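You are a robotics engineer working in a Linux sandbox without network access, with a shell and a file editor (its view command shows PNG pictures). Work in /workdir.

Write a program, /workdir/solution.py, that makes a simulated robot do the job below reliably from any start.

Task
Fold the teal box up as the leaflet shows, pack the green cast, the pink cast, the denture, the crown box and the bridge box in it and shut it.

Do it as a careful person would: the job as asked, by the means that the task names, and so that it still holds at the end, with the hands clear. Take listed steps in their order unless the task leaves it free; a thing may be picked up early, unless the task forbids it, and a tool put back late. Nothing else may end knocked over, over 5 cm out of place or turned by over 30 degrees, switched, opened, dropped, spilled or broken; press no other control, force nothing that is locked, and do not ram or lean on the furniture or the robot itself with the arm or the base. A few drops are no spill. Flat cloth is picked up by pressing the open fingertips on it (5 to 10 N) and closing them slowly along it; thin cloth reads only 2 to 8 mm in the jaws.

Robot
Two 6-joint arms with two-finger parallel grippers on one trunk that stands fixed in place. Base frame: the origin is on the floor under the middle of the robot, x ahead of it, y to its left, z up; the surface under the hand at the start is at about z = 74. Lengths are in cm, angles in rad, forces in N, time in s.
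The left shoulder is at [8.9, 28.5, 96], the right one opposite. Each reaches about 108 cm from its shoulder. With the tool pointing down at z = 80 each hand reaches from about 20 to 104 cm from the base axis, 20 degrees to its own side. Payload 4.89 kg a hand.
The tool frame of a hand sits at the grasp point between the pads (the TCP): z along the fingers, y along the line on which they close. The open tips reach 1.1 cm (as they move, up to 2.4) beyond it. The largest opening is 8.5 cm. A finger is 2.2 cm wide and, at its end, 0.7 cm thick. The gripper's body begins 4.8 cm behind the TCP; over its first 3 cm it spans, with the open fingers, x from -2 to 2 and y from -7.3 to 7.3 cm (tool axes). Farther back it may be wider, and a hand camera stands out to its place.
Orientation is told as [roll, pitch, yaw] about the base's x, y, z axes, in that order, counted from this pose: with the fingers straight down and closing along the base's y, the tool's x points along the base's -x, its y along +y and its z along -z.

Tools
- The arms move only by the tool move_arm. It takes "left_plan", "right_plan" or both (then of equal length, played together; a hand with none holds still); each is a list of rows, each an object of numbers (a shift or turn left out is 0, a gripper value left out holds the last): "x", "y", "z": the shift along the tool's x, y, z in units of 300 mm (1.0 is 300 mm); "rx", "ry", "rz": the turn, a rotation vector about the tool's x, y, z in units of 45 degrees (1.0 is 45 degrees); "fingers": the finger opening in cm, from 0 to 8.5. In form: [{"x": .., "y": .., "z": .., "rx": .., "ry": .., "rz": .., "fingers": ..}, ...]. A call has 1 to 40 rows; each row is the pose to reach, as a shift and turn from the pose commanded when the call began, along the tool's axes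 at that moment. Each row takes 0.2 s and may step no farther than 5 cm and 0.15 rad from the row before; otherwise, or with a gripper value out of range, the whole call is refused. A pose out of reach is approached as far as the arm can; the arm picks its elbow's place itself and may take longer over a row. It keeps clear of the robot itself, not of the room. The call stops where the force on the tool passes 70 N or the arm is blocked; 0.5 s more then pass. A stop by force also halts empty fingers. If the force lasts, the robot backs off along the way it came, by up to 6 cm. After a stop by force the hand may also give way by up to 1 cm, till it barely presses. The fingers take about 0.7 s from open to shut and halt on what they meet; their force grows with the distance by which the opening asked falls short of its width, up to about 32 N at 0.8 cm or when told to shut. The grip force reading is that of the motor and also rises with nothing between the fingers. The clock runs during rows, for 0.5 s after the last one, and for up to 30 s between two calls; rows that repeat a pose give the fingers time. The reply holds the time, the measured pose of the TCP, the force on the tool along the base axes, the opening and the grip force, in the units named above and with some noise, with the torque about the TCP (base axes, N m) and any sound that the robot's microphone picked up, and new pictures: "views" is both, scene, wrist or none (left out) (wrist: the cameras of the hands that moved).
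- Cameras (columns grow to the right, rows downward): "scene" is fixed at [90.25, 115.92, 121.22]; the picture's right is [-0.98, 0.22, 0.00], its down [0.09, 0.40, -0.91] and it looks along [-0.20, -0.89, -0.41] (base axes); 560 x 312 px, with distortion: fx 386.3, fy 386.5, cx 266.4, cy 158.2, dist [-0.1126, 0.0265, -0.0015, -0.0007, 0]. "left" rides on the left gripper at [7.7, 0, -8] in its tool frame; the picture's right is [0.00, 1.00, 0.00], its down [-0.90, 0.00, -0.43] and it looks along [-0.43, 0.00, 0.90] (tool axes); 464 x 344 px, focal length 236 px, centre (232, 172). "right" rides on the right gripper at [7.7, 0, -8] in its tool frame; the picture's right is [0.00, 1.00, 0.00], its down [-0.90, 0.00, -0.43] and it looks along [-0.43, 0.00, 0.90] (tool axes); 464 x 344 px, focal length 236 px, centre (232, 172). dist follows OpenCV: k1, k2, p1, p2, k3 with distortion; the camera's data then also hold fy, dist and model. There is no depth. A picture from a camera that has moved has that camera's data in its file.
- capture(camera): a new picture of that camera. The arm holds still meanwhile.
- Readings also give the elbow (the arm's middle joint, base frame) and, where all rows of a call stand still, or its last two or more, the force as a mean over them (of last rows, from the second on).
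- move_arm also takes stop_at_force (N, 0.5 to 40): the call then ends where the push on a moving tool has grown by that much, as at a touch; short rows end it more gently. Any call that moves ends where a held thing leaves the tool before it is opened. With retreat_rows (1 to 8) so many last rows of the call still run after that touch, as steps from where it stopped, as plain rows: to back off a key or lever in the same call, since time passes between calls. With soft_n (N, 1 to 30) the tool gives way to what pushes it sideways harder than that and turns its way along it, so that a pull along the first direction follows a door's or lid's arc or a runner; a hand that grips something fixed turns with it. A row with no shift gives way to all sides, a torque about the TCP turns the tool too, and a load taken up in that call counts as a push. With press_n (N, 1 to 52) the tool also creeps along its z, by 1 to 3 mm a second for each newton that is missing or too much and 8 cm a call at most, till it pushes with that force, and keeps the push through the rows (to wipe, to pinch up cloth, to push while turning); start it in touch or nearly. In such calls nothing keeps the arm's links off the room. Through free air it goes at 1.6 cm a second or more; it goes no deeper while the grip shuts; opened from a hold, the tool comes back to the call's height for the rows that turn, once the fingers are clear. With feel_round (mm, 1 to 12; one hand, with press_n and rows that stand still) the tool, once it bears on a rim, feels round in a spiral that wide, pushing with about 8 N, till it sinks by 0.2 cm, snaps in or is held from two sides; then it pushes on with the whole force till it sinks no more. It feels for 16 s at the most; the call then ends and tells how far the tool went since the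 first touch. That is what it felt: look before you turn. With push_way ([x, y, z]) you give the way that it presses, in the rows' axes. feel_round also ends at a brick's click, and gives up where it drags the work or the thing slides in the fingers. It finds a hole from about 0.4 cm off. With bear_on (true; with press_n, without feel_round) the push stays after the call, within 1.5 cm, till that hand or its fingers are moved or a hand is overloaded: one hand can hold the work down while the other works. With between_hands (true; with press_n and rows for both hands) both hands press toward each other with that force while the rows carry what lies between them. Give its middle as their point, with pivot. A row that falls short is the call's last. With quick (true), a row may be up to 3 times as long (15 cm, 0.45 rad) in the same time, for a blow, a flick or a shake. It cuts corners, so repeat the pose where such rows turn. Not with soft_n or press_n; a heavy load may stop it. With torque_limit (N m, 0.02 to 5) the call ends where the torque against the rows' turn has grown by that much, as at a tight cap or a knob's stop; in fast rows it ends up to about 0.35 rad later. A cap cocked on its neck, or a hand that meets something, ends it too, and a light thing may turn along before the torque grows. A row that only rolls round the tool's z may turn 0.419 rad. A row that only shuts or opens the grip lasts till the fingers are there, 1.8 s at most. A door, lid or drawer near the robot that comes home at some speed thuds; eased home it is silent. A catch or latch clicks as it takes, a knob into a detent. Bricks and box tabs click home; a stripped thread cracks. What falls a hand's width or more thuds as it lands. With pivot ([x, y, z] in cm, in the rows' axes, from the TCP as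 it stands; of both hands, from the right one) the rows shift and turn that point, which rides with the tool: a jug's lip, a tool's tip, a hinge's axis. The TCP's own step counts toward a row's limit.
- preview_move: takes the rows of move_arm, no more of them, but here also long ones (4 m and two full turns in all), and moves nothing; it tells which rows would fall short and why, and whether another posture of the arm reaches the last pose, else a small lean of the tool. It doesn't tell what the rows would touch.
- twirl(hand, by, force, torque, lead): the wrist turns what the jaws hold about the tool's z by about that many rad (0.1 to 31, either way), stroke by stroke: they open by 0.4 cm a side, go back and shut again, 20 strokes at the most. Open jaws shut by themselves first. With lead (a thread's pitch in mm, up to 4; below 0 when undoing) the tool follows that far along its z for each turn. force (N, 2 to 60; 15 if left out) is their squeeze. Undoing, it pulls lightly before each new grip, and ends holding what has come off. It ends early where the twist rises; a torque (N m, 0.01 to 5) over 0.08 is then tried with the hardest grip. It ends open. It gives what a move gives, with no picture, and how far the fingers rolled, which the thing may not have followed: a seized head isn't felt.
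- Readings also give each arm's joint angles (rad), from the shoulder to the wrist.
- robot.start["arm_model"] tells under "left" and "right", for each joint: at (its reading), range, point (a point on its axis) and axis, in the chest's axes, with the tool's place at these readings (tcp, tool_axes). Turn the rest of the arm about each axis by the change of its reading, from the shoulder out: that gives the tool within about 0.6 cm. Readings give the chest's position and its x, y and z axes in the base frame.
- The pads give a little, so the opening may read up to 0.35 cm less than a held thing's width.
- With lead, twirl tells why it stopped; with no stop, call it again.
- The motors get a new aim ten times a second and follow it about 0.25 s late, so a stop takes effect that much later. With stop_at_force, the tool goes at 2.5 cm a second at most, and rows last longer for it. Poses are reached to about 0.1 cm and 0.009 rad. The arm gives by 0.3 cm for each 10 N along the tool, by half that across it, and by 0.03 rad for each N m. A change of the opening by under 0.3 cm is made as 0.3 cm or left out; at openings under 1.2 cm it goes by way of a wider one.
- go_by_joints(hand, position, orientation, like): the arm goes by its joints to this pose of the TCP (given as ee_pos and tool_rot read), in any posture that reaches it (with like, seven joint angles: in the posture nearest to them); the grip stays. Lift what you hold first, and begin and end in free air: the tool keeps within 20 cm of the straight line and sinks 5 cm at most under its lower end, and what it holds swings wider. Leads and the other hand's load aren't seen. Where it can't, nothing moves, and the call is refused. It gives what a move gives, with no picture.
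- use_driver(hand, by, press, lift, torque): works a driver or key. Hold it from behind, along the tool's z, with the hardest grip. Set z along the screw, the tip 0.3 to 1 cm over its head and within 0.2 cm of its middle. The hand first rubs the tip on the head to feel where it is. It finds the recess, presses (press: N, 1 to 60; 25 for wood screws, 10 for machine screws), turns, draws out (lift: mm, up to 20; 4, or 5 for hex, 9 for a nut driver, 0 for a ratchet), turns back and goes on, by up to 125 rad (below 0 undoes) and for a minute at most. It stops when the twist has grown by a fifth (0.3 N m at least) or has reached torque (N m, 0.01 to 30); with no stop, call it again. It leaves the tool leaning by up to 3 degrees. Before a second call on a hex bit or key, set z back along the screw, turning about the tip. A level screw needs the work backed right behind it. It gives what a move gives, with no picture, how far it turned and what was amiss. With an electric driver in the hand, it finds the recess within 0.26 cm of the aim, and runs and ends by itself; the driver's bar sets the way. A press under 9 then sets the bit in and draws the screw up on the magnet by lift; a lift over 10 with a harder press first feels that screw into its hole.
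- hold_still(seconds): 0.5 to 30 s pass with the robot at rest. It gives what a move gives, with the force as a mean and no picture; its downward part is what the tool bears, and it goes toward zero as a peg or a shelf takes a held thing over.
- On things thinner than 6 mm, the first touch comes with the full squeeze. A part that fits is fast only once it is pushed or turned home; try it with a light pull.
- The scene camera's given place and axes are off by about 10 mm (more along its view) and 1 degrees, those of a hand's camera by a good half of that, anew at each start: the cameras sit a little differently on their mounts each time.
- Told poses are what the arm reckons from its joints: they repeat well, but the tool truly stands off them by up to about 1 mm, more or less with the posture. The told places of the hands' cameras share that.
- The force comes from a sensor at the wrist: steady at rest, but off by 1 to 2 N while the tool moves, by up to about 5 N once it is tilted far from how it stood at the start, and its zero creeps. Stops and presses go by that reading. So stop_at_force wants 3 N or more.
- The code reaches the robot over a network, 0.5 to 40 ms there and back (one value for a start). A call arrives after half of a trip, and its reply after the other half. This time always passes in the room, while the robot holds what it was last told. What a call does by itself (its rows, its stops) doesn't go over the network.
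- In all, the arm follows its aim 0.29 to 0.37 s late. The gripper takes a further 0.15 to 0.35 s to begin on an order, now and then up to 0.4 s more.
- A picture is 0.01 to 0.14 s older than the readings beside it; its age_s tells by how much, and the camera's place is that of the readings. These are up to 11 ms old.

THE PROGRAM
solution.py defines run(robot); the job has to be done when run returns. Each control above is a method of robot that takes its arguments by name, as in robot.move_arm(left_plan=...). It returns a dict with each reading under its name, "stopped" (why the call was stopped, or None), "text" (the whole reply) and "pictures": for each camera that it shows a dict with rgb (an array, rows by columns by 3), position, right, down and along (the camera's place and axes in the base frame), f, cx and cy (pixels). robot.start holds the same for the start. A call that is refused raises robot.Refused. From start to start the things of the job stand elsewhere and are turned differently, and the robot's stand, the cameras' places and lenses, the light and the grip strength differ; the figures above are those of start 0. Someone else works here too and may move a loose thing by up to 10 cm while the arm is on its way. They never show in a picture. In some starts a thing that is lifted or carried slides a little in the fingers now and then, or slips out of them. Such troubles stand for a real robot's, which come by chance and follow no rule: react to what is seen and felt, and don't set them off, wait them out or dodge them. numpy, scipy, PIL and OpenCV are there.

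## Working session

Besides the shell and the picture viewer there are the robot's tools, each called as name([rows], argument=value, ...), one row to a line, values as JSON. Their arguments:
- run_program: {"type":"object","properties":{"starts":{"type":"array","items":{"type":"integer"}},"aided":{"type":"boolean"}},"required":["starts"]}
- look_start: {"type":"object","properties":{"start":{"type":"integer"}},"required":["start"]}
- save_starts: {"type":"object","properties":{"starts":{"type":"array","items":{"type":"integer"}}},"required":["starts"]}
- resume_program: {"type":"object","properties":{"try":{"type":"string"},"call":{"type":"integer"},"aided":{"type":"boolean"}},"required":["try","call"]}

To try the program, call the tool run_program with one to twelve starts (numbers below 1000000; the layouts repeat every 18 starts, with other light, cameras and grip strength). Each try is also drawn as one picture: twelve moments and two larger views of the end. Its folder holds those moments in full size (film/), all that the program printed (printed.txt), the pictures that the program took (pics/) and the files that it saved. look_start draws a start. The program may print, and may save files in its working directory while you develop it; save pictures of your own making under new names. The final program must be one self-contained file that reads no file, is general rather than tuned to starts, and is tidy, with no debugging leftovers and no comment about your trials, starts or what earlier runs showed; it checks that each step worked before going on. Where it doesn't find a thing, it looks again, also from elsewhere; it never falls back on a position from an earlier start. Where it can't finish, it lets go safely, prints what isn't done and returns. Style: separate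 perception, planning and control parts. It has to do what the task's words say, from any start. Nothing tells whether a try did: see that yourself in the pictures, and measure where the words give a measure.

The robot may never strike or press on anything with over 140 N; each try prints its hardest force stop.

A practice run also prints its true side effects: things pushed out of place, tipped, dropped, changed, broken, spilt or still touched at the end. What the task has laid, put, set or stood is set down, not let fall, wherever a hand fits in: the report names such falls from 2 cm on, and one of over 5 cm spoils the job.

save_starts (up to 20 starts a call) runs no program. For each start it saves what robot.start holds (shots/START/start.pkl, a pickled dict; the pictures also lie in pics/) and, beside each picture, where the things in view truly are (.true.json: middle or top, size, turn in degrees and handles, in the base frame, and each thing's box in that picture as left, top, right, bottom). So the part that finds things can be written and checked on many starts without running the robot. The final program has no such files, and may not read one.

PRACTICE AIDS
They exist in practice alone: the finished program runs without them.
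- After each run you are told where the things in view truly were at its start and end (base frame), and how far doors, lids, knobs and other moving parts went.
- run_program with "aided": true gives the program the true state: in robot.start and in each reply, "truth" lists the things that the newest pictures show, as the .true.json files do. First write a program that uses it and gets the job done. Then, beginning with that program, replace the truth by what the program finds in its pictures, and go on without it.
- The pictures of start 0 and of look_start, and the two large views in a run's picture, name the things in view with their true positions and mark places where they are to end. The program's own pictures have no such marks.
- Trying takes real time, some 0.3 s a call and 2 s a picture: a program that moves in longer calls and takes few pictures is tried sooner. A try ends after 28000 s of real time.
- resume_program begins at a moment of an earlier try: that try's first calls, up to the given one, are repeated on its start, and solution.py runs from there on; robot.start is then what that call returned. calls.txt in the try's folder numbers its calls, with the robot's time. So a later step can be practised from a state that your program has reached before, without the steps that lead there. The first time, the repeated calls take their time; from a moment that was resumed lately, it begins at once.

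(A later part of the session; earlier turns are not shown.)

```bash
cd /workdir/dev && for f in aid.py fold.py t7.py p2.py fold2.py t8.py pack.py t11.py; do echo "#### $f"; cat $f; done
```

```text
#### aid.py
# ---- dev aids ----
import pickle
np.set_printoptions(suppress=True,linewidth=220,precision=2)
SH={'left side':'LS','right side':'RS','left front ear':'LFE','right front ear':'RFE','left back ear':'LBE','right back ear':'RBE','front wall':'FW','wall top':'WT','inner wall':'IW','back wall':'BW','lid':'LID','flap':'FLAP','left wing':'LW','right wing':'RW'}
def tname(n): return 'teal box '+{'flap':'lid flap','left wing':'left lid wing','right wing':'right lid wing'}.get(n,n)
def things(r):
    t=r.get('truth') or []
    if isinstance(t,dict): t=t.get('things',t)
    return {x['name']:x for x in t}
class Counted:
    def __init__(s,robot,n=0): s.r=robot; s.n=n; s.start=robot.start; s.Refused=robot.Refused; s.last=robot.start; s.ang={}
    def __getattr__(s,k):
        f=getattr(s.r,k)
        def g(**a):
            r=f(**a); s.n+=1
            if k!='preview_move':
                s.last=r; T=things(r)
                s.ang.update({n:T[tname(n)]['now'] for n in SH if tname(n) in T})
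                if r.get('heard'): print('   HEARD',s.n,r['heard'])
                if r.get('stopped'): print('   STOPPED',s.n,r['stopped'])
            return r
        return g
def true_box(r):
    T=things(r); b=T['teal box']; ang={n:T[tname(n)]['now'] for n in SH if tname(n) in T}
    P=[((0,0,.15),b['centre'])]
    for n in ang:
        p=PANELS[n]; q=p.parent; ok=True
        while q!='floor':
            ok&=q in ang; q=PANELS[q].parent
        if ok and 'wing' not in n: P.append((apply(panel_pose(p.parent,ang),vec(*p.crease,.15)),T[tname(n)]['pivot']))
    A=np.array([a for a,_ in P],float); B=np.array([a for _,a in P],float)
    s=least_squares(lambda v:np.r_[(apply(flat_pose(v[0],v[1],74,v[2]),A)-B)[:,:2].ravel(),.1*wrap(v[2]-b['yaw'])],[*b['centre'][:2],b['yaw']])
    return flat_pose(s.x[0],s.x[1],74,s.x[2])
def rep(H,box,tag,hands=('left','right'),names=None):
    r=H.robot.last; T=things(r); o=f"[{H.robot.n}] {tag} t={H.reply.get('time_s',0):.0f}"
    if 'teal box' in T:
        d=inverse(box)@true_box(r); o+=f" box {d[0,3]:.2f},{d[1,3]:.2f},{yaw_of(d):.1f} z{T['teal box']['centre'][2]} tl{T['teal box']['tilt']}"
    for h in hands:
        t=apply(inverse(box)@H.where(h),(0,0,tip_reach(min(8.5,H.opening(h)))))
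        o+=f" |{h[0]} {np.round(t,2)} F{np.round(box[:3,:3].T@H.force(h),1)} M{np.round(box[:3,:3].T@np.array(H.reply[h+'_moment'])*100)} g{H.opening(h):.2f}"
    o+=' | '+' '.join(f"{SH[n]}={T[tname(n)]['now']:.0f}" for n in (names or SH) if tname(n) in T and (names or abs(T[tname(n)]['now'])>.6))
    print(o)
def placed(box,way): return [(None if p is None else box@p,g) for p,g in way]
def raised(w,dz): return (shifted(w[0],dz*Z),w[1])
#### fold.py
def out_dir(box,edge): return box[:3,:3]@vec(*edge.outward,0)
def hold(H,box,hand,w,others=None,N=30):
    ways={hand:placed(box,[raised(w,10),raised(w,1),raised(w,.1)])}
    ways.update(others or {})
    H.move_both(ways); H.press(hand,N,bear_on=True)
def scoop(H,box,hand,edge,names):
    H.move(hand,placed(box,[edge_pose(edge,(-.5,0),(-1.,0))]*3),free=False); rest=H.force(hand); rep(H,box,'beside',[hand],names)
    bite=.2
    for k in range(5):
        H.move(hand,placed(box,[edge_pose(edge,(bite,0),(bite-.5,0))]*3),free=False)
        push=(H.force(hand)-rest)@out_dir(box,edge); rep(H,box,f'bite {bite:.2f} push {push:.1f}',[hand],names)
        if push>1.5: bite+=(6-push)/20; break
        bite+=.25
    W=placed(box,plan_scoop(edge,bite))
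    H.move(hand,W[:3],free=False); rep(H,box,'A up',[hand],names)
    H.move(hand,W[3:6],free=False); rep(H,box,'B in',[hand],names)
    H.move(hand,W[6:],free=False); rep(H,box,'lean',[hand],names)
def chunks(H,box,hand,W,n,tag,names,step=SLOW):
    for i in range(0,len(W),n):
        H.move(hand,placed(box,W[i:i+n]),step,free=False); rep(H,box,f'{tag}{i}',[hand],names)
def up(H,hand,dz=10): H.move(hand,[(shifted(H.aim[hand],dz*Z),None)])
def see(H,tag,ref=None):
    H.picture('scene'); b=true_box(H.robot.last); rep(H,b if ref is None else ref,tag,[]); return b
def wait(H,s): H.reply=H.robot.hold_still(seconds=s)
def both_up(H,first,dz=10):
    up(H,first,3); H.move_both({k:[(shifted(H.aim[k],(dz-3*(k==first))*Z),None)] for k in SIDE})
def do_side(H,box,h):
    o=OTHER[h]; e=side_edge(h); N=[h+' side',h+' front ear']
    w=edge_pose(e,(-.6,0),(-1.1,0))
    H.move(h,placed(box,[raised(w,12)]))
    hold(H,box,o,plan_hold(o,SIDE[o]*4,0,12),{h:placed(box,[raised(w,12),raised(w,1)])})
    scoop(H,box,h,e,N)
    H.move(h,placed(box,plan_side(h,20,160)),free=False); wait(H,6); rep(H,box,'top',[h],N)
    H.move(h,placed(box,plan_side(h,152,72)),free=False); rep(H,box,'back',[h],N)
    both_up(H,h)
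def do_ear(H,box,h,end,top=150,sa=90):
    o=OTHER[h]; N=[h+' side',f'{h} {end} ear']
    W=plan_ear(h,end,-60,top,sa)
    H.move(h,placed(box,[raised(W[0],12)]))
    hold(H,box,o,plan_hold(o,SIDE[o]*4,2.5 if end=='front' else -2,10),{h:placed(box,[raised(W[0],12),W[0]])},15)
    chunks(H,box,h,W[1:],6,'ear',N); wait(H,5)
    H.move(h,placed(box,W[-2:11:-1]),free=False); rep(H,box,'back',[h],N)
    both_up(H,h)


NF=['left side','right side','left front ear','right front ear','front wall','wall top','inner wall']


def do_front(H,box):
    h,o='right','left'; e=FRONT_EDGE; N=NF
    w=edge_pose(e,(-.6,0),(-1.1,0))
    H.move(h,placed(box,[raised(w,14)]))
    hold(H,box,o,plan_hold(o,-3.5,5.5,25,unit([-1,1,0]),0),{h:placed(box,[raised(w,14),raised(w,1)])})
    scoop(H,box,h,e,N[-3:])
    H.move(h,placed(box,plan_front(16,99)),SLOW,free=False); wait(H,2); rep(H,box,'raised',[h],N)
    H.move(h,placed(box,plan_front(94,40)),SLOW,free=False); rep(H,box,'back',[h],N)
def do_roll(H,box,n=2):
    h='right'; N=NF
    W=plan_roll(40,250); A=steps(40,250,5)
    H.move(h,[(shifted(H.aim[h],box[:3,:3]@vec(0,-3,0)),None)]+placed(box,[(shifted(W[0][0],vec(0,-3,0)),5),W[0]]))
    H.move(h,placed(box,W[1:21]),SLOW,free=False); rep(H,box,'roll',[h],N)
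    for i in range(21,len(W),n):
        H.move(h,placed(box,W[i:i+n]),SLOW,free=False); rep(H,box,f'{A[i:i+n][-1]:.0f}',[h],N)
        if np.linalg.norm(H.force(h))>25: return
    for g in(2.4,1.9,1.4,0):
        H.move(h,placed(box,[(tips_at(vec(0,-8.35+max(g,.95)/2,1.3),tool_axes(X),g),g)]*3),free=False); rep(H,box,f'pinch {g} {H.reply["right_grasp_force"]}',[h],N)
    wait(H,3); rep(H,box,f'pinched',[h],N)
    H.set_gap(h,3,False); rep(H,box,'open',[h],N)
#### t7.py
def run(robot):
    robot=Counted(robot,116); H=Hands(robot); h='right'; N=NF[-3:]
    box=see(H,'start')
    H.gap[h]=2.6
    def P(g,y,z,x=0): return (tips_at(vec(x,y,z),tool_axes(X),max(g,1)),g)
    H.move(h,placed(box,[P(3.0,-6.85,1.7),P(3.0,-6.85,.65),P(3.0,-6.85,.65)]),free=False); rep(H,box,'low',[h],N)
    for g in(1.9,0):
        H.move(h,placed(box,[P(g,-8.35+max(g,.95)/2,.6)]*3),free=False); rep(H,box,f'pinch {g} {H.reply["right_grasp_force"]}',[h],N)
    wait(H,1); rep(H,box,f'pinched {H.reply["right_grasp_force"]}',[h],N)
    H.set_gap(h,3,False); rep(H,box,'open',[h],N)
    H.move(h,placed(box,[P(3,-7.85,7.5),P(0,-7.7,7.5),P(0,-7.7,7.5),P(0,-7.7,7.5),P(0,-7.7,6.2)])); rep(H,box,'above',[h],N)
    for f in(8,15,25,35):
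        H.press(h,f); rep(H,box,f'press {f}',[h],N)
    wait(H,4); rep(H,box,f'wait',[h],N)
    both_up(H,'right'); see(H,'end',box); wait(H,10);see(H,'end',box); print(things(robot.last)['teal box inner wall'],things(robot.last)['teal box'])
#### p2.py
def plan_wing_scoop(bite):
    """As plan_scoop, but the front finger stays clear: it is to end up over the wing."""
    edge, clear = WING_EDGE, bite - 0.5
    lifted, under = (bite + 0.05, edge.lift), (bite + 0.05, 0.0)
    return [edge_pose(edge, (clear, 0.0), (bite + 0.02, edge.lift / 2)),
            edge_pose(edge, (clear, 0.0), lifted), edge_pose(edge, (clear, 0.0), lifted),
            edge_pose(edge, under, lifted), edge_pose(edge, under, lifted),
            edge_pose(edge, under, (clear, edge.lift)),
            edge_pose(edge, (bite + 0.15, 0.6), (clear - 0.2, 1.0), SCOOP_LEAN / 2),
            edge_pose(edge, (bite + 0.35, 1.15), (clear - 0.4, 1.3), SCOOP_LEAN)]


def plan_raise_lid(first, last):
    way, gap = [], WING_EDGE.gap
    for angle in steps(first, last, 6):
        edge = apply(panel_pose("left wing", {"back wall": angle}), vec(-13.65, 25.0, 0))
        axes = turn(Z, np.interp(angle, (25, 50), (-14, 0))) @ tool_axes(-X, SCOOP_LEAN)
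        overlap = np.interp(angle, (6, 25, 60), (0.9, 1.8, 2.8))
        way.append((tool_at(edge, axes, (-FINGER_HALF_WIDTH, gap / 2, tip_reach(gap) - overlap)), gap))
    return way


def pinch_panel(name, angles, tip, slant, camera, gap):
    """The fingers astride a panel, from the flap's end, their tips at a point of the flat blank."""
    z = -turn(Z, -slant) @ Y
    x = camera * np.cross(-z, Z)
    return panel_pose(name, angles) @ tips_at(vec(*tip, CARD / 2), np.column_stack([x, np.cross(z, x), z]), CARD), gap


UPRIGHT = {"back wall": 86, "lid": 4}


def pinch_wing(hand, angle, gap=0.0, lid=UPRIGHT):
    s = SIDE[hand]
    return pinch_panel(f"{hand} wing", {**lid, f"{hand} wing": angle}, (s * 11.6, 23.3), s * 25, s, gap)


def pinch_flap(angles, gap=0.0):
    return pinch_panel("flap", angles, (3.0, 29.7), 10, 1, gap)


def flap_angles(a):
    return {"flap": a, "back wall": np.interp(a, (0, 45), (86, 42)), "lid": np.interp(a, (0, 45), (4, 8))}


def plan_flap(first, last):
    return [pinch_flap(flap_angles(a)) for a in steps(first, last, 8)]
#### fold2.py
NL=['back wall','lid','left wing','right wing','flap','left back ear']
def do_lid(H,box):
    h='left'; e=WING_EDGE; N=NL
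    w=edge_pose(e,(-1.1,0),(-.6,0))
    H.move(h,placed(box,[raised(w,14)]))
    hold(H,box,'right',plan_hold('right',3.5,-.5,18,gap=6),{h:placed(box,[raised(w,14),raised(w,1)])})
    H.move(h,placed(box,[edge_pose(e,(-1.,0),(-.5,0))]*3),free=False); rest=H.force(h); bite=.2
    for k in range(5):
        H.move(h,placed(box,[edge_pose(e,(bite-.5,0),(bite,0))]*3),free=False)
        push=(H.force(h)-rest)@out_dir(box,e); rep(H,box,f'bite {bite:.2f} push {push:.1f}',[h],N)
        if push>1.5: bite+=(6-push)/20; break
        bite+=.25
    W=plan_wing_scoop(bite)
    chunks(H,box,h,W,3,'scoop',N)
    chunks(H,box,h,plan_raise_lid(8,92),3,'raise',N)
    H.move(h,placed(box,[pinch_wing(h,0,4.6),pinch_wing(h,0,4.6)]+[pinch_wing(h,0,0)]*4),SLOW,free=False); rep(H,box,'pinch',[h],N)
def do_twist(H,box,h,top=120):
    chunks(H,box,h,[pinch_wing(h,a) for a in steps(10,top,10)],2,'twist',NL)
    H.move(h,placed(box,[pinch_wing(h,a) for a in steps(top,50,10)]),free=False); rep(H,box,'back',[h],NL)

def back_off(w,d): return (w[0]@pose((0,0,-d)),w[1])
def do_right_wing(H,box):
    h='right'; w=pinch_wing(h,0,4.0); hw=plan_hold('right',3.5,-.5,18,gap=6)
    up(H,h,4)
    H.move(h,placed(box,[raised(hw,8),(shifted(hw[0],vec(10,-2,18)),4),(shifted(back_off(w,8)[0],vec(3,0,0)),4),back_off(w,6),w])); rep(H,box,'at wing',['left',h],NL)
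    H.move(h,[(None,0)]*4,free=False); rep(H,box,'pinch',['left',h],NL)
    do_twist(H,box,h,105)
    w=pinch_wing(h,50,3.0)
    H.move(h,placed(box,[w]*3+[back_off(w,9)]),free=False); rep(H,box,'off',['left',h],NL)
def do_flap(H,box):
    h='right'; w=pinch_flap(UPRIGHT,4.0)
    H.move(h,placed(box,[(shifted(back_off(w,8)[0],vec(6,0,0)),4),back_off(w,7),w]),free=False); H.move(h,[(None,0)]*4,free=False); rep(H,box,'flap pinch',['left',h],NL)
    w=pinch_wing('left',50,3.0); hw=plan_hold('left',-3.5,-.5,25,gap=6)
    H.move('left',placed(box,[w]*3+[back_off(w,8),(shifted(hw[0],vec(-10,-2,20)),6)]),free=False); rep(H,box,'left off',['left',h],NL)
    hold(H,box,'left',hw,N=25)
    chunks(H,box,h,plan_flap(0,105),2,'flap',NL)
    H.move(h,placed(box,plan_flap(100,50)),free=False); rep(H,box,'back',[h],NL)
    w=pinch_flap(flap_angles(50),3.0)
    H.move(h,placed(box,[w]*3+[back_off(w,8)]),free=False); rep(H,box,'off',[h],NL)
    up(H,'left',4); H.move('left',placed(box,[raised(hw,8),(shifted(hw[0],vec(-10,-2,20)),6)]))
#### t8.py
NL=['back wall','lid','left wing','right wing','flap','left back ear']
def do_lid(H,box):
    h='left'; e=WING_EDGE; N=NL
    w=edge_pose(e,(-1.1,0),(-.6,0))
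    H.move(h,placed(box,[raised(w,14)]))
    hold(H,box,'right',plan_hold('right',3.5,-.5,18,gap=6),{h:placed(box,[raised(w,14),raised(w,1)])})
    H.move(h,placed(box,[edge_pose(e,(-1.,0),(-.5,0))]*3),free=False); rest=H.force(h); bite=.2
    for k in range(5):
        H.move(h,placed(box,[edge_pose(e,(bite-.5,0),(bite,0))]*3),free=False)
        push=(H.force(h)-rest)@out_dir(box,e); rep(H,box,f'bite {bite:.2f} push {push:.1f}',[h],N)
        if push>1.5: bite+=(6-push)/20; break
        bite+=.25
    W=plan_wing_scoop(bite)
    chunks(H,box,h,W,3,'scoop',N)
    chunks(H,box,h,plan_raise_lid(8,92),3,'raise',N)
    H.move(h,placed(box,[pinch_wing(h,0,4.6),pinch_wing(h,0,4.6)]+[pinch_wing(h,0,0)]*4),SLOW,free=False); rep(H,box,'pinch',[h],N)
def do_twist(H,box,h,top=120):
    chunks(H,box,h,[pinch_wing(h,a) for a in steps(10,top,10)],2,'twist',NL)
    H.move(h,placed(box,[pinch_wing(h,a) for a in steps(top,50,10)]),free=False); rep(H,box,'back',[h],NL)
def run(robot):
    robot=Counted(robot,130); H=Hands(robot)
    box=see(H,'start')
    for h in('right','left'): do_ear(H,box,h,'back'); box=see(H,'after',box)
    do_lid(H,box); do_twist(H,box,'left'); see(H,'end',box)
#### pack.py
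KIND={'green cast':(90,0,5.0,1.35,(-.7,4.1,107)),'pink cast':(90,0,5.0,1.35,(4.7,2.6,-31)),'denture':(0,1.2,6.25,.9,(-2.5,-3.4,178)),'crown box':(0,0,4.2,1.1,(-6.3,1.6,90)),'bridge box':(90,0,3.8,1.1,(4.4,-3.3,-89))}
BASE={'left':vec(6,42,0),'right':vec(6,-42,0)}
def twist_of(h,T): return wrap(bearing(T[:3,0])-bearing(BASE[h]-T[:3,3]))
def swing(h,a,b):
    ta,tb=twist_of(h,a),twist_of(h,b); n=int(abs(tb-ta)/60)+1; way=[]
    for k in range(1,n):
        p=a[:3,3]+(b-a)[:3,3]*k/n; way.append((pose(p,tool_axes(heading(bearing(BASE[h]-p)+ta+(tb-ta)*k/n))),None))
    return way+[(b,None)]
def at_z(T,z): return shifted(T,(z-T[2,3])*Z)
def item(H,h,name):
    t=things(H.robot.capture(camera=h))[name]; return flat_pose(*t['centre'][:2],t['foot_top_z'][0],t['yaw'])
def fetch(H,name,to):
    h='left'; F=item(H,'scene',name); d=unit((F[:3,3]-BASE[h])*(1,1,0)); r=np.linalg.norm((F[:3,3]-BASE[h])[:2])
    tilt=np.interp(r,(90,94,98,101.5,104,106),(0,10,20,30,40,50)); ax=tool_axes(d,tilt,-d)
    ax=tool_axes(-d,min(tilt,30),-d) if tilt<=30 else ax
    g=tips_at(F[:3,3]+d*.5+Z*(.35+1.1*sin(tilt)),ax,6.5)
    pre=shifted(g,-d*8+Z*10)
    H.move(h,swing(h,H.aim[h],pre)+[(shifted(g,-d*3+3*Z),8.5),(g,8.5)]); H.move(h,[(None,0)]*5,free=False); print('far',tilt,H.opening(h),H.joints(h))
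    p=shifted(g,(to-F[:3,3])*(1,1,0))
    H.move(h,[(shifted(g,-d*2+1.5*Z),0),(shifted(p,1.5*Z),0),(shifted(p,.3*Z),0)]); H.move(h,[(p,0)]+[(p,8.5)]*4+[(shifted(p,10*Z),8.5)],free=False)
def pack(H,h,name):
    axis,off,w,z,(x,y,yaw)=KIND[name]; F=item(H,'scene',name); box=true_box(H.robot.last); G=box@flat_pose(x,y,CARD,yaw)
    opts=[tips_at(vec(0,off,z),tool_axes(heading(axis+k)),w) for k in(90,-90)]
    loc=min(opts,key=lambda L:max(abs(twist_of(h,F@L)),abs(twist_of(h,G@L)))); g,p=F@loc,G@loc
    print(name,twist_of(h,g),twist_of(h,p))
    H.move(h,[(at_z(H.aim[h],96),8.5)]+swing(h,at_z(H.aim[h],96),at_z(g,96))+[(shifted(g,4*Z),8.5),(g,8.5)]); print(H.joints(h))
    H.move(h,[(None,0)]*5,free=False); print('gap',H.opening(h))
    hz=98 if h=='left' else 86
    H.move(h,[(at_z(g,hz),0)]+swing(h,at_z(g,hz),at_z(p,hz))+[(shifted(p,6*Z),0)]); print(H.joints(h))
    H.move(h,[(shifted(p,1*Z),0)]); H.follow({h:[(shifted(p,-.3*Z),0)]},GENTLE,False,stop_at_force=3); rep(H,box,'down',[h],['lid'])
    H.aim[h]=H.where(h); H.move(h,[(None,w+.7)]*4+[(shifted(p,6*Z),None),(at_z(p,96),None)])
    F2=item(H,'scene',name); b2=true_box(H.robot.last); d=inverse(b2)@F2; print('placed',d[:3,3],yaw_of(d)); rep(H,box,'box',[],['lid'])
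#### t11.py
def run(robot):
    robot=Counted(robot,208); H=Hands(robot)
    H.move_both({'left':[(at_z(H.aim['left'],104),8.5),(pose((62,35,104),tool_axes(-X)),8.5)],'right':[(at_z(H.aim['right'],106),8.5),(pose((55,-30,104),tool_axes(-X)),8.5)]})
    pack(H,'left','green cast'); H.move('left',swing('left',H.aim['left'],pose((62,35,100),tool_axes(-X))))
    fetch(H,'pink cast',vec(81,36,74)); pack(H,'left','pink cast'); H.move('left',swing('left',H.aim['left'],pose((50,38,100),tool_axes(-X))))
    for n in('denture','crown box','bridge box'): pack(H,'right',n)
    H.move('right',swing('right',H.aim['right'],pose((54,0,100),tool_axes(-X)))); H.picture('right'); H.move('right',[(pose((52,-22,100),tool_axes(-X)),None)]); see(H,'end')
```

```bash
cd /workdir/dev && for f in p3.py t12.py t13.py t1.py lib.py kin.py chk5.py build.py q1.py q3.py layout.py mg.py; do echo "#### $f"; cat $f; done
```

```text
#### p3.py
def cup_crease(name, angles, place, reach, depth, fold, slant=0.0):
    """One fingertip on the outer face of a panel, the other on that of the panel it hangs from.

    The wrist slants along the crease toward the flap's end, or toward the right side.
    """
    panel = PANELS[name]
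    outward = vec(*panel.outward, 0)
    along = np.abs(np.cross(outward, Z))
    crease = vec(*panel.crease, 0) * (1 - along) + place * along
    on_parent = crease - reach * outward
    on_panel = (crease + (depth * cos(fold) + CARD / 2 * sin(fold)) * outward
                + (depth * sin(fold) + CARD / 2 * (1 - cos(fold))) * Z)
    across = unit(on_panel - on_parent)
    inward = np.cross(np.cross(outward, Z), across)
    z, x = cos(slant) * inward - sin(slant) * along, sin(slant) * inward + cos(slant) * along
    gap = np.linalg.norm(on_panel - on_parent)
    local = tool_at((on_panel + on_parent) / 2, np.column_stack([x, np.cross(z, x), z]),
                    (FINGER_HALF_WIDTH * np.sign(slant), 0, tip_reach(gap)))
    return panel_pose(panel.parent, angles) @ local, gap


def half_turned(waypoint):
    return waypoint[0] @ pose(rotation=turn(Z, 180)), waypoint[1]


def cup_wing(hand, lid, fold):
    return cup_crease(f"{hand} wing", {"back wall": 89, "lid": lid}, 24.8, 4.0, 2.6, fold, 42)


def lid_angles(total):
    return {"back wall": min(total, 89), "lid": max(0, total - 89)}


def plan_sweep(first, last):
    """The open fingers stand behind the lid's far crease and bring it upright."""
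    way, gap = [], 4.0
    for total in steps(first, last, 8):
        crease = apply(panel_pose("lid", lid_angles(total)), vec(-3.5, 28.85, 0))
        axes = tool_axes(-Y, np.interp(total, (30, 70, 100, 130), (28, 5, -4, -10)), Y)
        if total < 95:
            way.append((tool_at(crease, axes, (FINGER_HALF_WIDTH + 0.1, 0, tip_reach(gap) - 1.8)), gap))
        else:
            way.append(push_panel("lid", lid_angles(total), (-3.5 , 27.4), axes, gap))
    return way
#### t12.py
NC=['back wall','lid','left wing','right wing','flap']
def back_off(w,d): return (w[0]@pose((0,0,-d)),w[1])
def off(w,*d): return (shifted(w[0],vec(*d)),w[1])
def run(robot):
    robot=Counted(robot,259); H=Hands(robot); N=NC; L,R='left','right'
    box=see(H,'start')
    hw=(tips_against(vec(2,-7.8,5.7),Z,tool_axes(X,32,-Y),0),0)
    W=plan_sweep(30,128); w=W[0]
    H.move(L,placed(box,[off(w,0,3,16)]))
    hold(H,box,R,hw,N=12); rep(H,box,'held',[R],N)
    H.move(L,placed(box,[off(w,0,2,0),w])); rep(H,box,'behind',[L],N)
    chunks(H,box,L,W[1:],5,'sweep',N,2.5); wait(H,3); rep(H,box,'top',[L,R],N)
    W=plan_sweep(122,113); H.move(L,placed(box,W),free=False); rep(H,box,'back',[L,R],N)
    up(H,R,3); box=see(H,'swept',box)
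    w=cup_wing(R,20,35)
    H.move(R,placed(box,[off(hw,10,-3,6),off(w,12,-2,2),off(w,4,1,0),w,cup_wing(R,25,35)])); rep(H,box,'hookR',[L,R],N)
    w=cup_wing(L,21,35)
    H.move(L,placed(box,[off(W[-1],0,2,1),off(W[-1],-6,4,4),off(w,-5,3,3),off(w,-3,1,0),w,cup_wing(L,25,35)])); rep(H,box,'hookL',[L,R],N)
    for f in(60,80,100):
        H.follow({h:placed(box,[cup_wing(h,25,f-10),cup_wing(h,25,f),cup_wing(h,25,f)]) for h in SIDE},GENTLE,False); rep(H,box,f'squeeze {f}',[L,R],N)
    for a in(36,48,58,68):
        H.follow({h:placed(box,[cup_wing(h,a-4,100),cup_wing(h,a,100)]) for h in SIDE},SLOW,False); rep(H,box,f'lid {a}',[L,R],N)
    w=cup_wing(L,68,70); H.move(L,placed(box,[w,w,back_off(w,6)]),free=False); rep(H,box,'L off',[L,R],N)
    box=see(H,'in',box)
    B=lid_angles(89+68); b=half_turned(cup_crease('lid',B,-3,2.5,3.0,64))
    H.move(L,placed(box,[off(back_off(b,6),-3,0,4),back_off(b,3)])); H.move(L,placed(box,[b]),GENTLE,False); rep(H,box,'L back',[L,R],N)
    w=cup_wing(R,68,70); H.move(R,placed(box,[w,w,back_off(w,6)]),free=False); rep(H,box,'R off',[L,R],N)
    def F(a,f): return cup_crease('flap',lid_angles(89+a),1,4,2.3,f)
    w=F(60,38); H.move(R,placed(box,[off(back_off(w,6),3,0,2),back_off(w,3),w])); rep(H,box,'R flap',[L,R],N)
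    for f in(60,80,100,110):
        H.move(R,placed(box,[F(65,f-10),F(65,f),F(65,f)]),GENTLE,False); rep(H,box,f'squeeze {f}',[L,R],N)
    for a in(72,78):
        H.move(R,placed(box,[F(a-3,110),F(a,110)]),GENTLE,False); rep(H,box,f'lid {a}',[L,R],N)
    H.move(R,placed(box,[F(78,f) for f in(90,70,50,30,10,0)]),SLOW,False); rep(H,box,f'flat',[L,R],N)
    for a in(83,87,90):
        H.move(R,placed(box,[F(a,0)]*2),GENTLE,False); rep(H,box,f'lid {a}',[L,R],N)
    H.move(L,placed(box,[back_off(b,6),off(back_off(b,6),-10,0,10)])); wait(H,5); rep(H,box,f'wait',[R],N)
    up(H,R,15)
    see(H,'end',box); wait(H,15); see(H,'end',box); H.picture('right'); print(robot.ang)
#### t13.py
BASE={'left':vec(6,42,0),'right':vec(6,-42,0)}
def twist_of(h,T): return wrap(bearing(T[:3,0])-bearing(BASE[h]-T[:3,3]))
def posture(hand, tool):
    axis = np.cross(-Z, tool[:3, 2])
    tilt = axis / max(np.linalg.norm(axis), 1e-9) * np.arctan2(np.linalg.norm(axis), -tool[2, 2])
    camera = Rotation.from_rotvec(-tilt).apply(tool[:3, 0])
    return np.r_[tool[:3, 3], tilt, wrap(bearing(camera) - bearing(BASE[hand] - tool[:3, 3]))]
def plan_swing(hand, start, goal):
    a, b = posture(hand, start), posture(hand, goal)
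    way = []
    for share in steps(0, 1, 1 / (1 + abs(b - a)[6] // 50))[1:]:
        place, tilt, twist = np.split(a + share * (b - a), (3, 6))
        axes = tool_axes(heading(bearing(BASE[hand] - place) + twist[0]))
        way.append((pose(place, Rotation.from_rotvec(tilt).as_matrix() @ axes), None))
    return way
def plan_view(hand,target,distance,twist=0.0,lean=0.0):
    home=unit((BASE[hand]-target)*(1,1,0))
    axes=tool_axes(turn(Z,twist)@home,lean,home)
    return tool_at(target,axes,vec(7.7,0,-8)+distance*vec(-.15,0,.99))
def run(robot):
    robot=Counted(robot); H=Hands(robot); shots=[]
    box=true_box(robot.start); allT=things(robot.start)
    def shot(h,T):
        ok=H.follow({h:plan_swing(h,H.aim[h],T)}); p=H.picture(h); allT.update(things(robot.last))
        shots.append((h,p,H.where(h))); ok or print('short',h)
    rest={h:pose((40,-SIDE[h]*52,112),tool_axes(-X)) for h in SIDE}
    H.move_both({h:[(shifted(H.aim[h],(114-H.aim[h][2,3])*Z),8.5)]+([(rest[h],8.5)] if h=='left' else []) for h in SIDE})
    c=apply(box,(0,5,0))
    for t,d,tw,le in(((42,-5,74),52,-35,0),((66,-22,74),50,-15,5),((92,-5,74),58,-15,32)): shot('right',plan_view('right',vec(*t),d,tw,le))
    r=np.linalg.norm((c-BASE['right'])[:2]); le=np.interp(r,(70,110),(10,42))
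    for tw in(-80,60): shot('right',plan_view('right',c,50,tw,le))
    H.move('right',[(plan_view('right',vec(60,-20,74),50),8.5),(rest['right'],8.5)])
    for t,d,tw,le in(((58,25,74),52,15,0),((85,35,74),50,0,12),((106,55,74),50,0,32)): shot('left',plan_view('left',vec(*t),d,tw,le))
    r=np.linalg.norm((c-BASE['left'])[:2]); le=np.interp(r,(60,85),(0,15))
    for tw in(-90,90): shot('left',plan_view('left',c,45,tw,le))
    pickle.dump(dict(shots=shots,truth=allT,box=box,start=robot.start),open('survey.pkl','wb'))
#### t1.py
def run(robot):
    robot=Counted(robot); H=Hands(robot)
    H.picture('scene'); T=things(H.reply); box=true_box(H.reply)
    H.move('left',[(tips_at(vec(60,45,100),tool_axes(heading(180)),8.5),8.5)])
    for name,spot in(('crown box',(66,-36)),('denture',(56,-31)),('bridge box',(47,-22))):
        t=T[name]; yaw=t['yaw']+(0 if name=='denture' else 90)
        cam=180+wrap(yaw+90-180,180); ax=tool_axes(heading(cam))
        g=tips_at(vec(*t['centre'][:2],74.5),ax,4); p=tips_at(vec(*spot,74.55),ax,4)
        H.move('right',[raised((g,8.5),10),raised((g,8.5),2),(g,8.5)]); H.set_gap('right',0,False); print(name,H.opening('right'),H.reply['right_grasp_force'])
        H.move('right',[raised((g,0),8),raised((p,0),8),raised((p,0),1.5)]); H.move('right',[(p,0)],GENTLE,False); H.set_gap('right',8.5); H.move('right',[raised((p,8.5),10)])
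    H.move('right',[(tips_at(vec(50,-35,100),tool_axes(heading(180)),8.5),8.5)])
    rep(H,box,'parked')
    goal=flat_pose(55,6,74,-68)
    w=plan_hold('left',0,3)
    H.move('left',placed(box,[raised(w,15),raised(w,1),raised(w,.1)]))
    H.press('left',15); rep(H,box,'pressed',['left'])
    rel=inverse(box)@H.aim['left']
    mid=blend(box,goal,.5)
    H.press('left',15,[(mid@rel,None),(goal@rel,None)],1.5); rep(H,goal,'dragged',['left'])
    H.move('left',[(shifted(H.aim['left'],12*Z),None)]); H.picture('scene'); rep(H,goal,'up')
#### lib.py
import glob,pickle,time,sys
for _f in sorted(glob.glob('/workdir/dev/src/[abc]*.py')): exec(compile(open(_f).read(),_f,'exec'))
np.set_printoptions(suppress=True,linewidth=220,precision=2)
def surveys(): 
    for f in sorted(glob.glob('/workdir/runs/03[89]*/survey.pkl')):
        d=pickle.load(open(f,'rb')); m={h:np.zeros(6) for h in SIDE}
        yield int(f.split('start')[1].split('/')[0]),d,m,[View(h,p,T,8.5,m) for h,p,T in d['shots']]
def err(b,T):
    d=inverse(T)@b.frame; return np.r_[d[:2,3],yaw_of(d)]
def draw(view,box=None,s=2,edges=None):
    im=cv2.resize(view.rgb.astype(np.uint8)[:,:,::-1],None,fx=s,fy=s,interpolation=cv2.INTER_CUBIC)
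    cs,_=cv2.findContours(cv2.resize((~view.clear).astype(np.uint8),None,fx=s,fy=s),0,1); cv2.drawContours(im,cs,-1,(255,0,255),1)
    if box is not None:
        for sh in box_shapes(box,(CARD,)): cv2.polylines(im,[np.round((view.project(sh)+.5)*s*8-4).astype(np.int32)],True,(0,0,255),1,cv2.LINE_AA,3)
        e=find_box_edges(view,box,3)
        for p in e.seen: cv2.circle(im,tuple(np.round((p+.5)*s-.5).astype(int)),1,(0,255,255),-1)
    return im
def sheet(ims,c=3,name='/workdir/v/a.png'):
    ims=list(ims)
    while len(ims)%c: ims.append(ims[0]*0)
    cv2.imwrite(name,np.vstack([np.hstack(ims[i:i+c]) for i in range(0,len(ims),c)]))
#### kin.py
"""offline kinematics + collision check"""
import pickle,numpy as np,cv2
exec(open('/workdir/dev/src/a_geometry.py').read())
AM=pickle.load(open('/workdir/shots/0/start.pkl','rb'))['arm_model']
IDX=[0,1,3,4,5,6]
def fk(h,q):
    m=AM[h]; T=pose((0,0,96)); Ts=[];ax=[];pt=[]
    for i in range(7):
        if i!=2:
            ax.append(T[:3,:3]@unit(m['axis'][i])); pt.append(apply(T,m['point'][i]))
            T=T@turn_about(np.array(m['point'][i]),m['axis'][i],np.degrees(q[i]-m['at'][i]))
    U,_,Vt=np.linalg.svd(np.array(m['tool_axes']).T)
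    return T@pose(m['tcp'],U@Vt),np.array(ax),np.array(pt)
def ik(h,T,q):
    q=np.array(q,float)
    for it in range(60):
        F,ax,pt=fk(h,q); e=np.r_[(T-F)[:3,3],turn_between(F,T)*20]
        if np.linalg.norm(e)<1e-2: break
        J=np.vstack([np.cross(ax,F[:3,3]-pt).T,ax.T*20])
        dq=J.T@np.linalg.solve(J@J.T+0.5*np.eye(6),e); dq*=min(1,.3/np.abs(dq).max())
        q[IDX]+=dq; r=np.array(AM[h]['range']); q=np.clip(q,r[:,0],r[:,1])
    return q,np.linalg.norm(e)
def seg(a,b,r):
    n=int(np.linalg.norm(np.subtract(b,a))/(r*.5))+2
    return np.c_[np.linspace(a,b,n),np.full(n,r)]
def gripper_spheres(g):
    t=tip_reach(g); S=[]
    for s in(-1,1):
        for x in(-.6,.6):
            S.append(seg((x,s*(g/2+.4),t-.4),(x,s*(g/2+.4),t-3.6),.45))
            S.append(seg((x,s*(g/2+.8),t-1.1),(x,s*(g/2+.8),t-3.6),.45))
        k=6.0+ .3*g/8.5
        for x in(-.7,.7): S.append(seg((x,s*(g/2+2.35),t-4.6),(x,s*(5.4+.11*g),-6.9-.1*g),.7))
        for x in(-1.35,1.35): S.append(seg((x,s*(g/2+.7),t-4.4),(x,s*1.3,-8.5),.6))
        S.append(seg((0,s*2,-7.5),(0,s*5.3,-7.5),1.3))
    S.append(seg((0,0,-11),(0,0,-16),3.9)); S.append(seg((0,-1.5,-7),(0,1.5,-7),2.1))
    S.append(seg((8,-.5,-8.4),(8,.5,-8.4),1.7)); S.append(seg((3.5,0,-10.3),(7,0,-8.8),.8))
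    for y in(-1,1): S.append(seg((-4.3,y,-7.6),(-4.3,y,-9.4),1.1))
    return np.vstack(S)
def spheres(h,q,g):
    F,ax,pt=fk(h,q); G=gripper_spheres(g); G=np.c_[apply(F,G[:,:3]),G[:,3]]
    w3=F[:3,3]-F[:3,2]*24.2; n=unit(pt[4]-pt[3]); off=(pt[1]-pt[2])@n
    A=[seg(F[:3,3]-F[:3,2]*16,F[:3,3]-F[:3,2]*26,4),seg(w3,pt[4]-unit(w3-pt[4])*1.5,4),seg(pt[4],pt[3]-n*1.5,4),seg(pt[3],pt[2],4),seg(pt[2]+n*off,pt[1],5),seg(pt[2],pt[2]+n*off,6)]
    return G,np.vstack(A)
def dist(A,B): return (np.linalg.norm(A[:,None,:3]-B[None,:,:3],axis=2)-A[:,None,3]-B[None,:,3]).min()
def panel_dist(S,Tb,ang,name):
    P=apply(inverse(Tb@panel_pose(name,ang)),S[:,:3]); o=np.array(PANELS[name].outline,np.float32)
    d=np.array([max(0,-cv2.pointPolygonTest(o,(float(p[0]),float(p[1])),True)) for p in P])
    return (np.hypot(d,np.maximum(0,abs(P[:,2]-.15)-.15))-S[:,3]).min()
def check(tag,Tb,ways,angs=None,q0=None,verbose=False):
    """ways: hand->list of (pose in box frame,gap)"""
    q={h:np.array(AM[h]['at']) for h in ways}; n=max(len(w) for w in ways.values())
    for h in ways:
        F=fk(h,q[h])[0]; T=Tb@ways[h][0][0]
        if q0 and h in q0: q[h]=q0[h]; F=fk(h,q[h])[0]
        for s in np.linspace(0,1,12): q[h],e=ik(h,blend(F,T,s),q[h])
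    out=dict(arm=99,table=99,err=0); Q={h:[] for h in ways}; hits={}
    for i in range(n):
        S={}
        for h,w in ways.items():
            T,g=w[min(i,len(w)-1)]; q[h],e=ik(h,Tb@T,q[h]); Q[h].append(q[h]); out['err']=max(out['err'],e)
            G,A=spheres(h,q[h],g); S[h]=np.vstack([G,A])
            body=S[h][S[h][:,3]>.5]; out['table']=min(out['table'],(body[:,2]-body[:,3]).min()-74)
            if angs is not None:
                a=angs[min(i,len(angs)-1)] if isinstance(angs,list) else angs
                for nm in PANELS:
                    for part,SS in(('body',body[body[:,2]<110]),('finger',G[G[:,3]<.5])):
                        d=panel_dist(SS,Tb,a,nm)
                        if d<(.6 if part=='body' else .2) and d<hits.get((h,part,nm),(9,))[0]: hits[h,part,nm]=(round(d,2),i)
        if len(S)==2: out['arm']=min(out['arm'],dist(S['left'],S['right']))
    np.set_printoptions(precision=2,suppress=True,linewidth=200)
    print(tag,{k:round(float(v),2) for k,v in out.items()},*[f"| {h[0]} elbow>{np.min(Q[h],0)[3]:.2f} j5 {np.min(Q[h],0)[5]:.2f}..{np.max(Q[h],0)[5]:.2f} j6 {np.min(Q[h],0)[6]:.2f}..{np.max(Q[h],0)[6]:.2f}" for h in Q])
    if hits: print('    ',{' '.join(k):(float(v[0]),v[1]) for k,v in hits.items()})
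    return q
#### chk5.py
from kin import *
exec(open('src/c_planning.py').read());exec(open('p2.py').read());exec(open('p3.py').read())
Tb=flat_pose(54,5.3,74,-66)
A={'left side':90,'right side':90,'left front ear':90,'right front ear':90,'front wall':90,'wall top':90,'inner wall':90,'left back ear':89,'right back ear':89,'flap':53,'left wing':52,'right wing':52}
hw=(tips_against(vec(2,-7.8,5.7),Z,tool_axes(X,25,-Y),3),3)
check('sweep',Tb,{'left':plan_sweep(30,128),'right':[hw]},[{**A,**lid_angles(a)} for a in steps(30,128,8)])
check('hook',Tb,{'left':plan_sweep(115,115),'right':[cup_wing('right',22,35)]},{**A,'back wall':89,'lid':26})
S=steps(35,100,10)
check('squeeze',Tb,{h:[cup_wing(h,26,a) for a in S] for h in SIDE},[{**A,'back wall':89,'lid':26,'left wing':max(a,52),'right wing':max(a,52)} for a in S])
S=steps(26,68,4)
check('cup',Tb,{h:[cup_wing(h,a,100) for a in S] for h in SIDE},[{**A,'back wall':89,'lid':a,'left wing':100,'right wing':100} for a in S])
#### build.py
"""python3 dev/build.py [tail files...]: concatenates dev/src/*.py (+ tails) into solution.py"""
import sys,glob
parts=[open(f).read().rstrip('\n') for f in sorted(glob.glob('/workdir/dev/src/*.py'))+['/workdir/dev/'+t for t in sys.argv[1:]]]
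s='\n\n\n'.join(parts)+'\n'
compile(s,'solution.py','exec')
open('/workdir/solution.py','w').write(s)
print(len(s.splitlines()),'lines')
#### q1.py
from lib import *
for n,d,m,V in surveys():
    t=time.time(); b=find_blank(V); t1=time.time(); e0=err(b,d['box']); b=fit_box(V,b); e1=err(b,d['box']); t2=time.time()
    b,=calibrate(m,[(b,V)]); r=np.concatenate([find_box_edges(v,b,3).misfit(b) for v in V])
    print(n,e0,e1,err(b,d['box']),m['left'],m['right'],len(r),round(r.mean(),2),round(r.std(),2),f'{t1-t:.1f} {t2-t1:.1f} {time.time()-t2:.1f}')
    if n==20: sheet([draw(V[k],b) for k in(3,6,8,9)],2)
#### q3.py
from lib import *
ims=[]
for n,d,m,V in surveys():
    b=fit_box(V,find_blank(V)); b,=calibrate(m,[(b,V)])
    t=time.time(); top=find_table(V,b); t1=time.time(); L=find_leaflet(V,b); print(n,top[3].round(1),L.round().tolist(),round(t1-t,1),round(time.time()-t1,1))
    c=table_cells(.5); v=table_votes(V,c,np.linalg.norm(c-apply(b.frame,(0,7,0)),axis=2)<45)
    im=cv2.cvtColor((128+127*v).astype(np.uint8),cv2.COLOR_GRAY2BGR); im=cv2.resize(im,None,fx=1.5,fy=1.5)
    px=lambda p:np.round((np.array(p)[...,:2]-(10,-65))[...,::-1]*3+.25).astype(np.int32)
    cv2.polylines(im,[px(top)],True,(0,0,255),1)
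    cv2.polylines(im,[px(L)],True,(255,0,0),1)
    im=im[::-1,::-1].copy(); cv2.putText(im,str(n),(5,20),0,.7,(0,255,255),2); ims.append(im)
sheet(ims,4)
#### layout.py
import numpy as np,itertools,sys
from scipy.optimize import minimize
def sym(h): return np.array(h+[(-x,y) for x,y in h[::-1] if x],float)
CAST=sym([(2.5,2.9),(3.3,1.7),(2.3,-1.5),(0,-2.9)]); RIDGE=sym([(3.05,2.6),(3.05,1.5),(2.2,-1.3),(.8,-2.5)])
DENT=sym([(3.15,2.75),(3.1,1.2),(2.6,-.7),(1.8,-2),(.7,-2.75)])
def rect(a,b): return sym([(a/2,b/2),(a/2,-b/2)])
OUT=[CAST,CAST,DENT,rect(4.2,4.2),rect(5.8,3.8)]; TOP=[RIDGE,RIDGE,DENT,OUT[3],OUT[4]]
# grasp: closing axis angle in item frame, offset, width, tip height
G=[[(90,0,5.0,1.35),(0,1.2,6.1,1.35)]]*2+[[(0,1.2,6.25,.9)],[(0,0,4.2,1.1)],[(90,0,3.8,1.1),(90,0,3.8,1.1),(0,0,5.8,1.1)]]
def R(a): c,s=np.cos(a),np.sin(a); return np.array([[c,-s],[s,c]])
def sep(A,B):
    best=-9
    for P,Q in((A,B),(B,A)):
        e=np.roll(P,-1,0)-P; n=np.c_[-e[:,1],e[:,0]]; n/=np.linalg.norm(n,axis=1)[:,None]
        n*=np.sign(((P-P.mean(0))*n).sum(1))[:,None]
        best=max(best,((Q@n.T).min(0)-(P*n).sum(1)).max())
    return best
def prof(h): return np.interp(h,(0,3.6,4.2,4.6,6),(1.3,1.3,2.7,3,3.3)),np.interp(h,(3.5,4),(1.1,1.95))
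def margins(v,gs):
    m=[]; O=[];T=[]
    for i in range(5):
        c=v[3*i:3*i+2]; r=R(v[3*i+2]); o=OUT[i]@r.T+c; ax,off,w,z=gs[i]; gc=c+r@(0,off); rg=R(v[3*i+2]+np.radians(ax)); half=w/2+.3
        m+=[9.05-abs(o[:,0]).max()-.1,o[:,1].min()+6.9-.1,7.3-o[:,1].max()]
        for top,f in((5.55,lambda p:9.5-abs(p[:,0]).max()),(5.85,lambda p:p[:,1].min()+7.35),(5.35,lambda p:7.55-p[:,1].max())):
            e,k=prof(top-z-.3); p=np.vstack([rect(2*(half+e),2.2),rect(2*(half+1.3),2*k)])@rg.T+gc; m.append(f(p)+.2)
        for j in range(i):
            m.append(sep(o,O[j]))
            for s in(-1,1): m.append(sep((rect(1.3,2.2)+(s*(half+.65),0))@rg.T+gc,T[j])+.15)
        O.append(o); T.append(TOP[i]@r.T+c)
    return np.array(m)
if __name__=='__main__':
    rng=np.random.default_rng(int(sys.argv[1])); res=[]
    import time; t0=time.time()
    while time.time()-t0<420:
        gs=[g[rng.integers(len(g))] for g in G]
        v=np.c_[rng.uniform(-6,6,5),rng.uniform(-4,4,5),rng.integers(0,4,5)*np.pi/2].ravel()
        if rng.random()<.7:
            sl=np.array([(-4.7,3.7),(4.7,3.7),(-4.5,-3.3),(4.5,-3.3),(0,-1)]); k=np.r_[rng.permutation(4),4] if rng.random()<.7 else rng.permutation(5)
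            v[0::3],v[1::3]=sl[k].T
        r=minimize(lambda u:-u[-1],np.r_[v,-1],constraints={'type':'ineq','fun':lambda u:margins(u[:-1],gs)-u[-1]},method='SLSQP',options=dict(maxiter=40))
        res.append((margins(r.x[:-1],gs).min(),gs,r.x[:-1]))
    res.sort(key=lambda r:-r[0]); print(len(res))
    for m,gs,v in res[:7]:
        v=v.reshape(5,3).copy(); v[:,2]=(np.degrees(v[:,2])+180)%360-180; print(round(m,2),[g[0] for g in gs],np.round(v,1).tolist())
#### mg.py
import sys,cv2,numpy as np,argparse
a=argparse.ArgumentParser(); a.add_argument('out'); a.add_argument('files',nargs='+'); a.add_argument('-c',type=int,default=3); a.add_argument('-s',type=float,default=1); a.add_argument('-r',action='store_true'); a.add_argument('--crop',type=int,nargs=4); a.add_argument('-g',type=float,default=1)
a=a.parse_args()
ims=[]
for f in a.files:
    im=cv2.imread(f)
    if a.crop: im=im[a.crop[1]:a.crop[3],a.crop[0]:a.crop[2]]
    if a.r: im=im[::-1,::-1]
    im=cv2.resize(im,None,fx=a.s,fy=a.s,interpolation=cv2.INTER_CUBIC if a.s>1 else cv2.INTER_AREA)
    if a.g!=1: im=(255*(im/255.)**a.g).astype(np.uint8)
    cv2.putText(im,f.split('/')[-1][:-4],(3,14),0,0.5,(0,255,255),1)
    ims.append(im)
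H=max(i.shape[0] for i in ims);W=max(i.shape[1] for i in ims)
n=(len(ims)+a.c-1)//a.c
M=np.zeros((n*H,a.c*W,3),np.uint8)
for k,i in enumerate(ims): M[k//a.c*H:k//a.c*H+i.shape[0],k%a.c*W:k%a.c*W+i.shape[1]]=i
cv2.imwrite(a.out,M)
```

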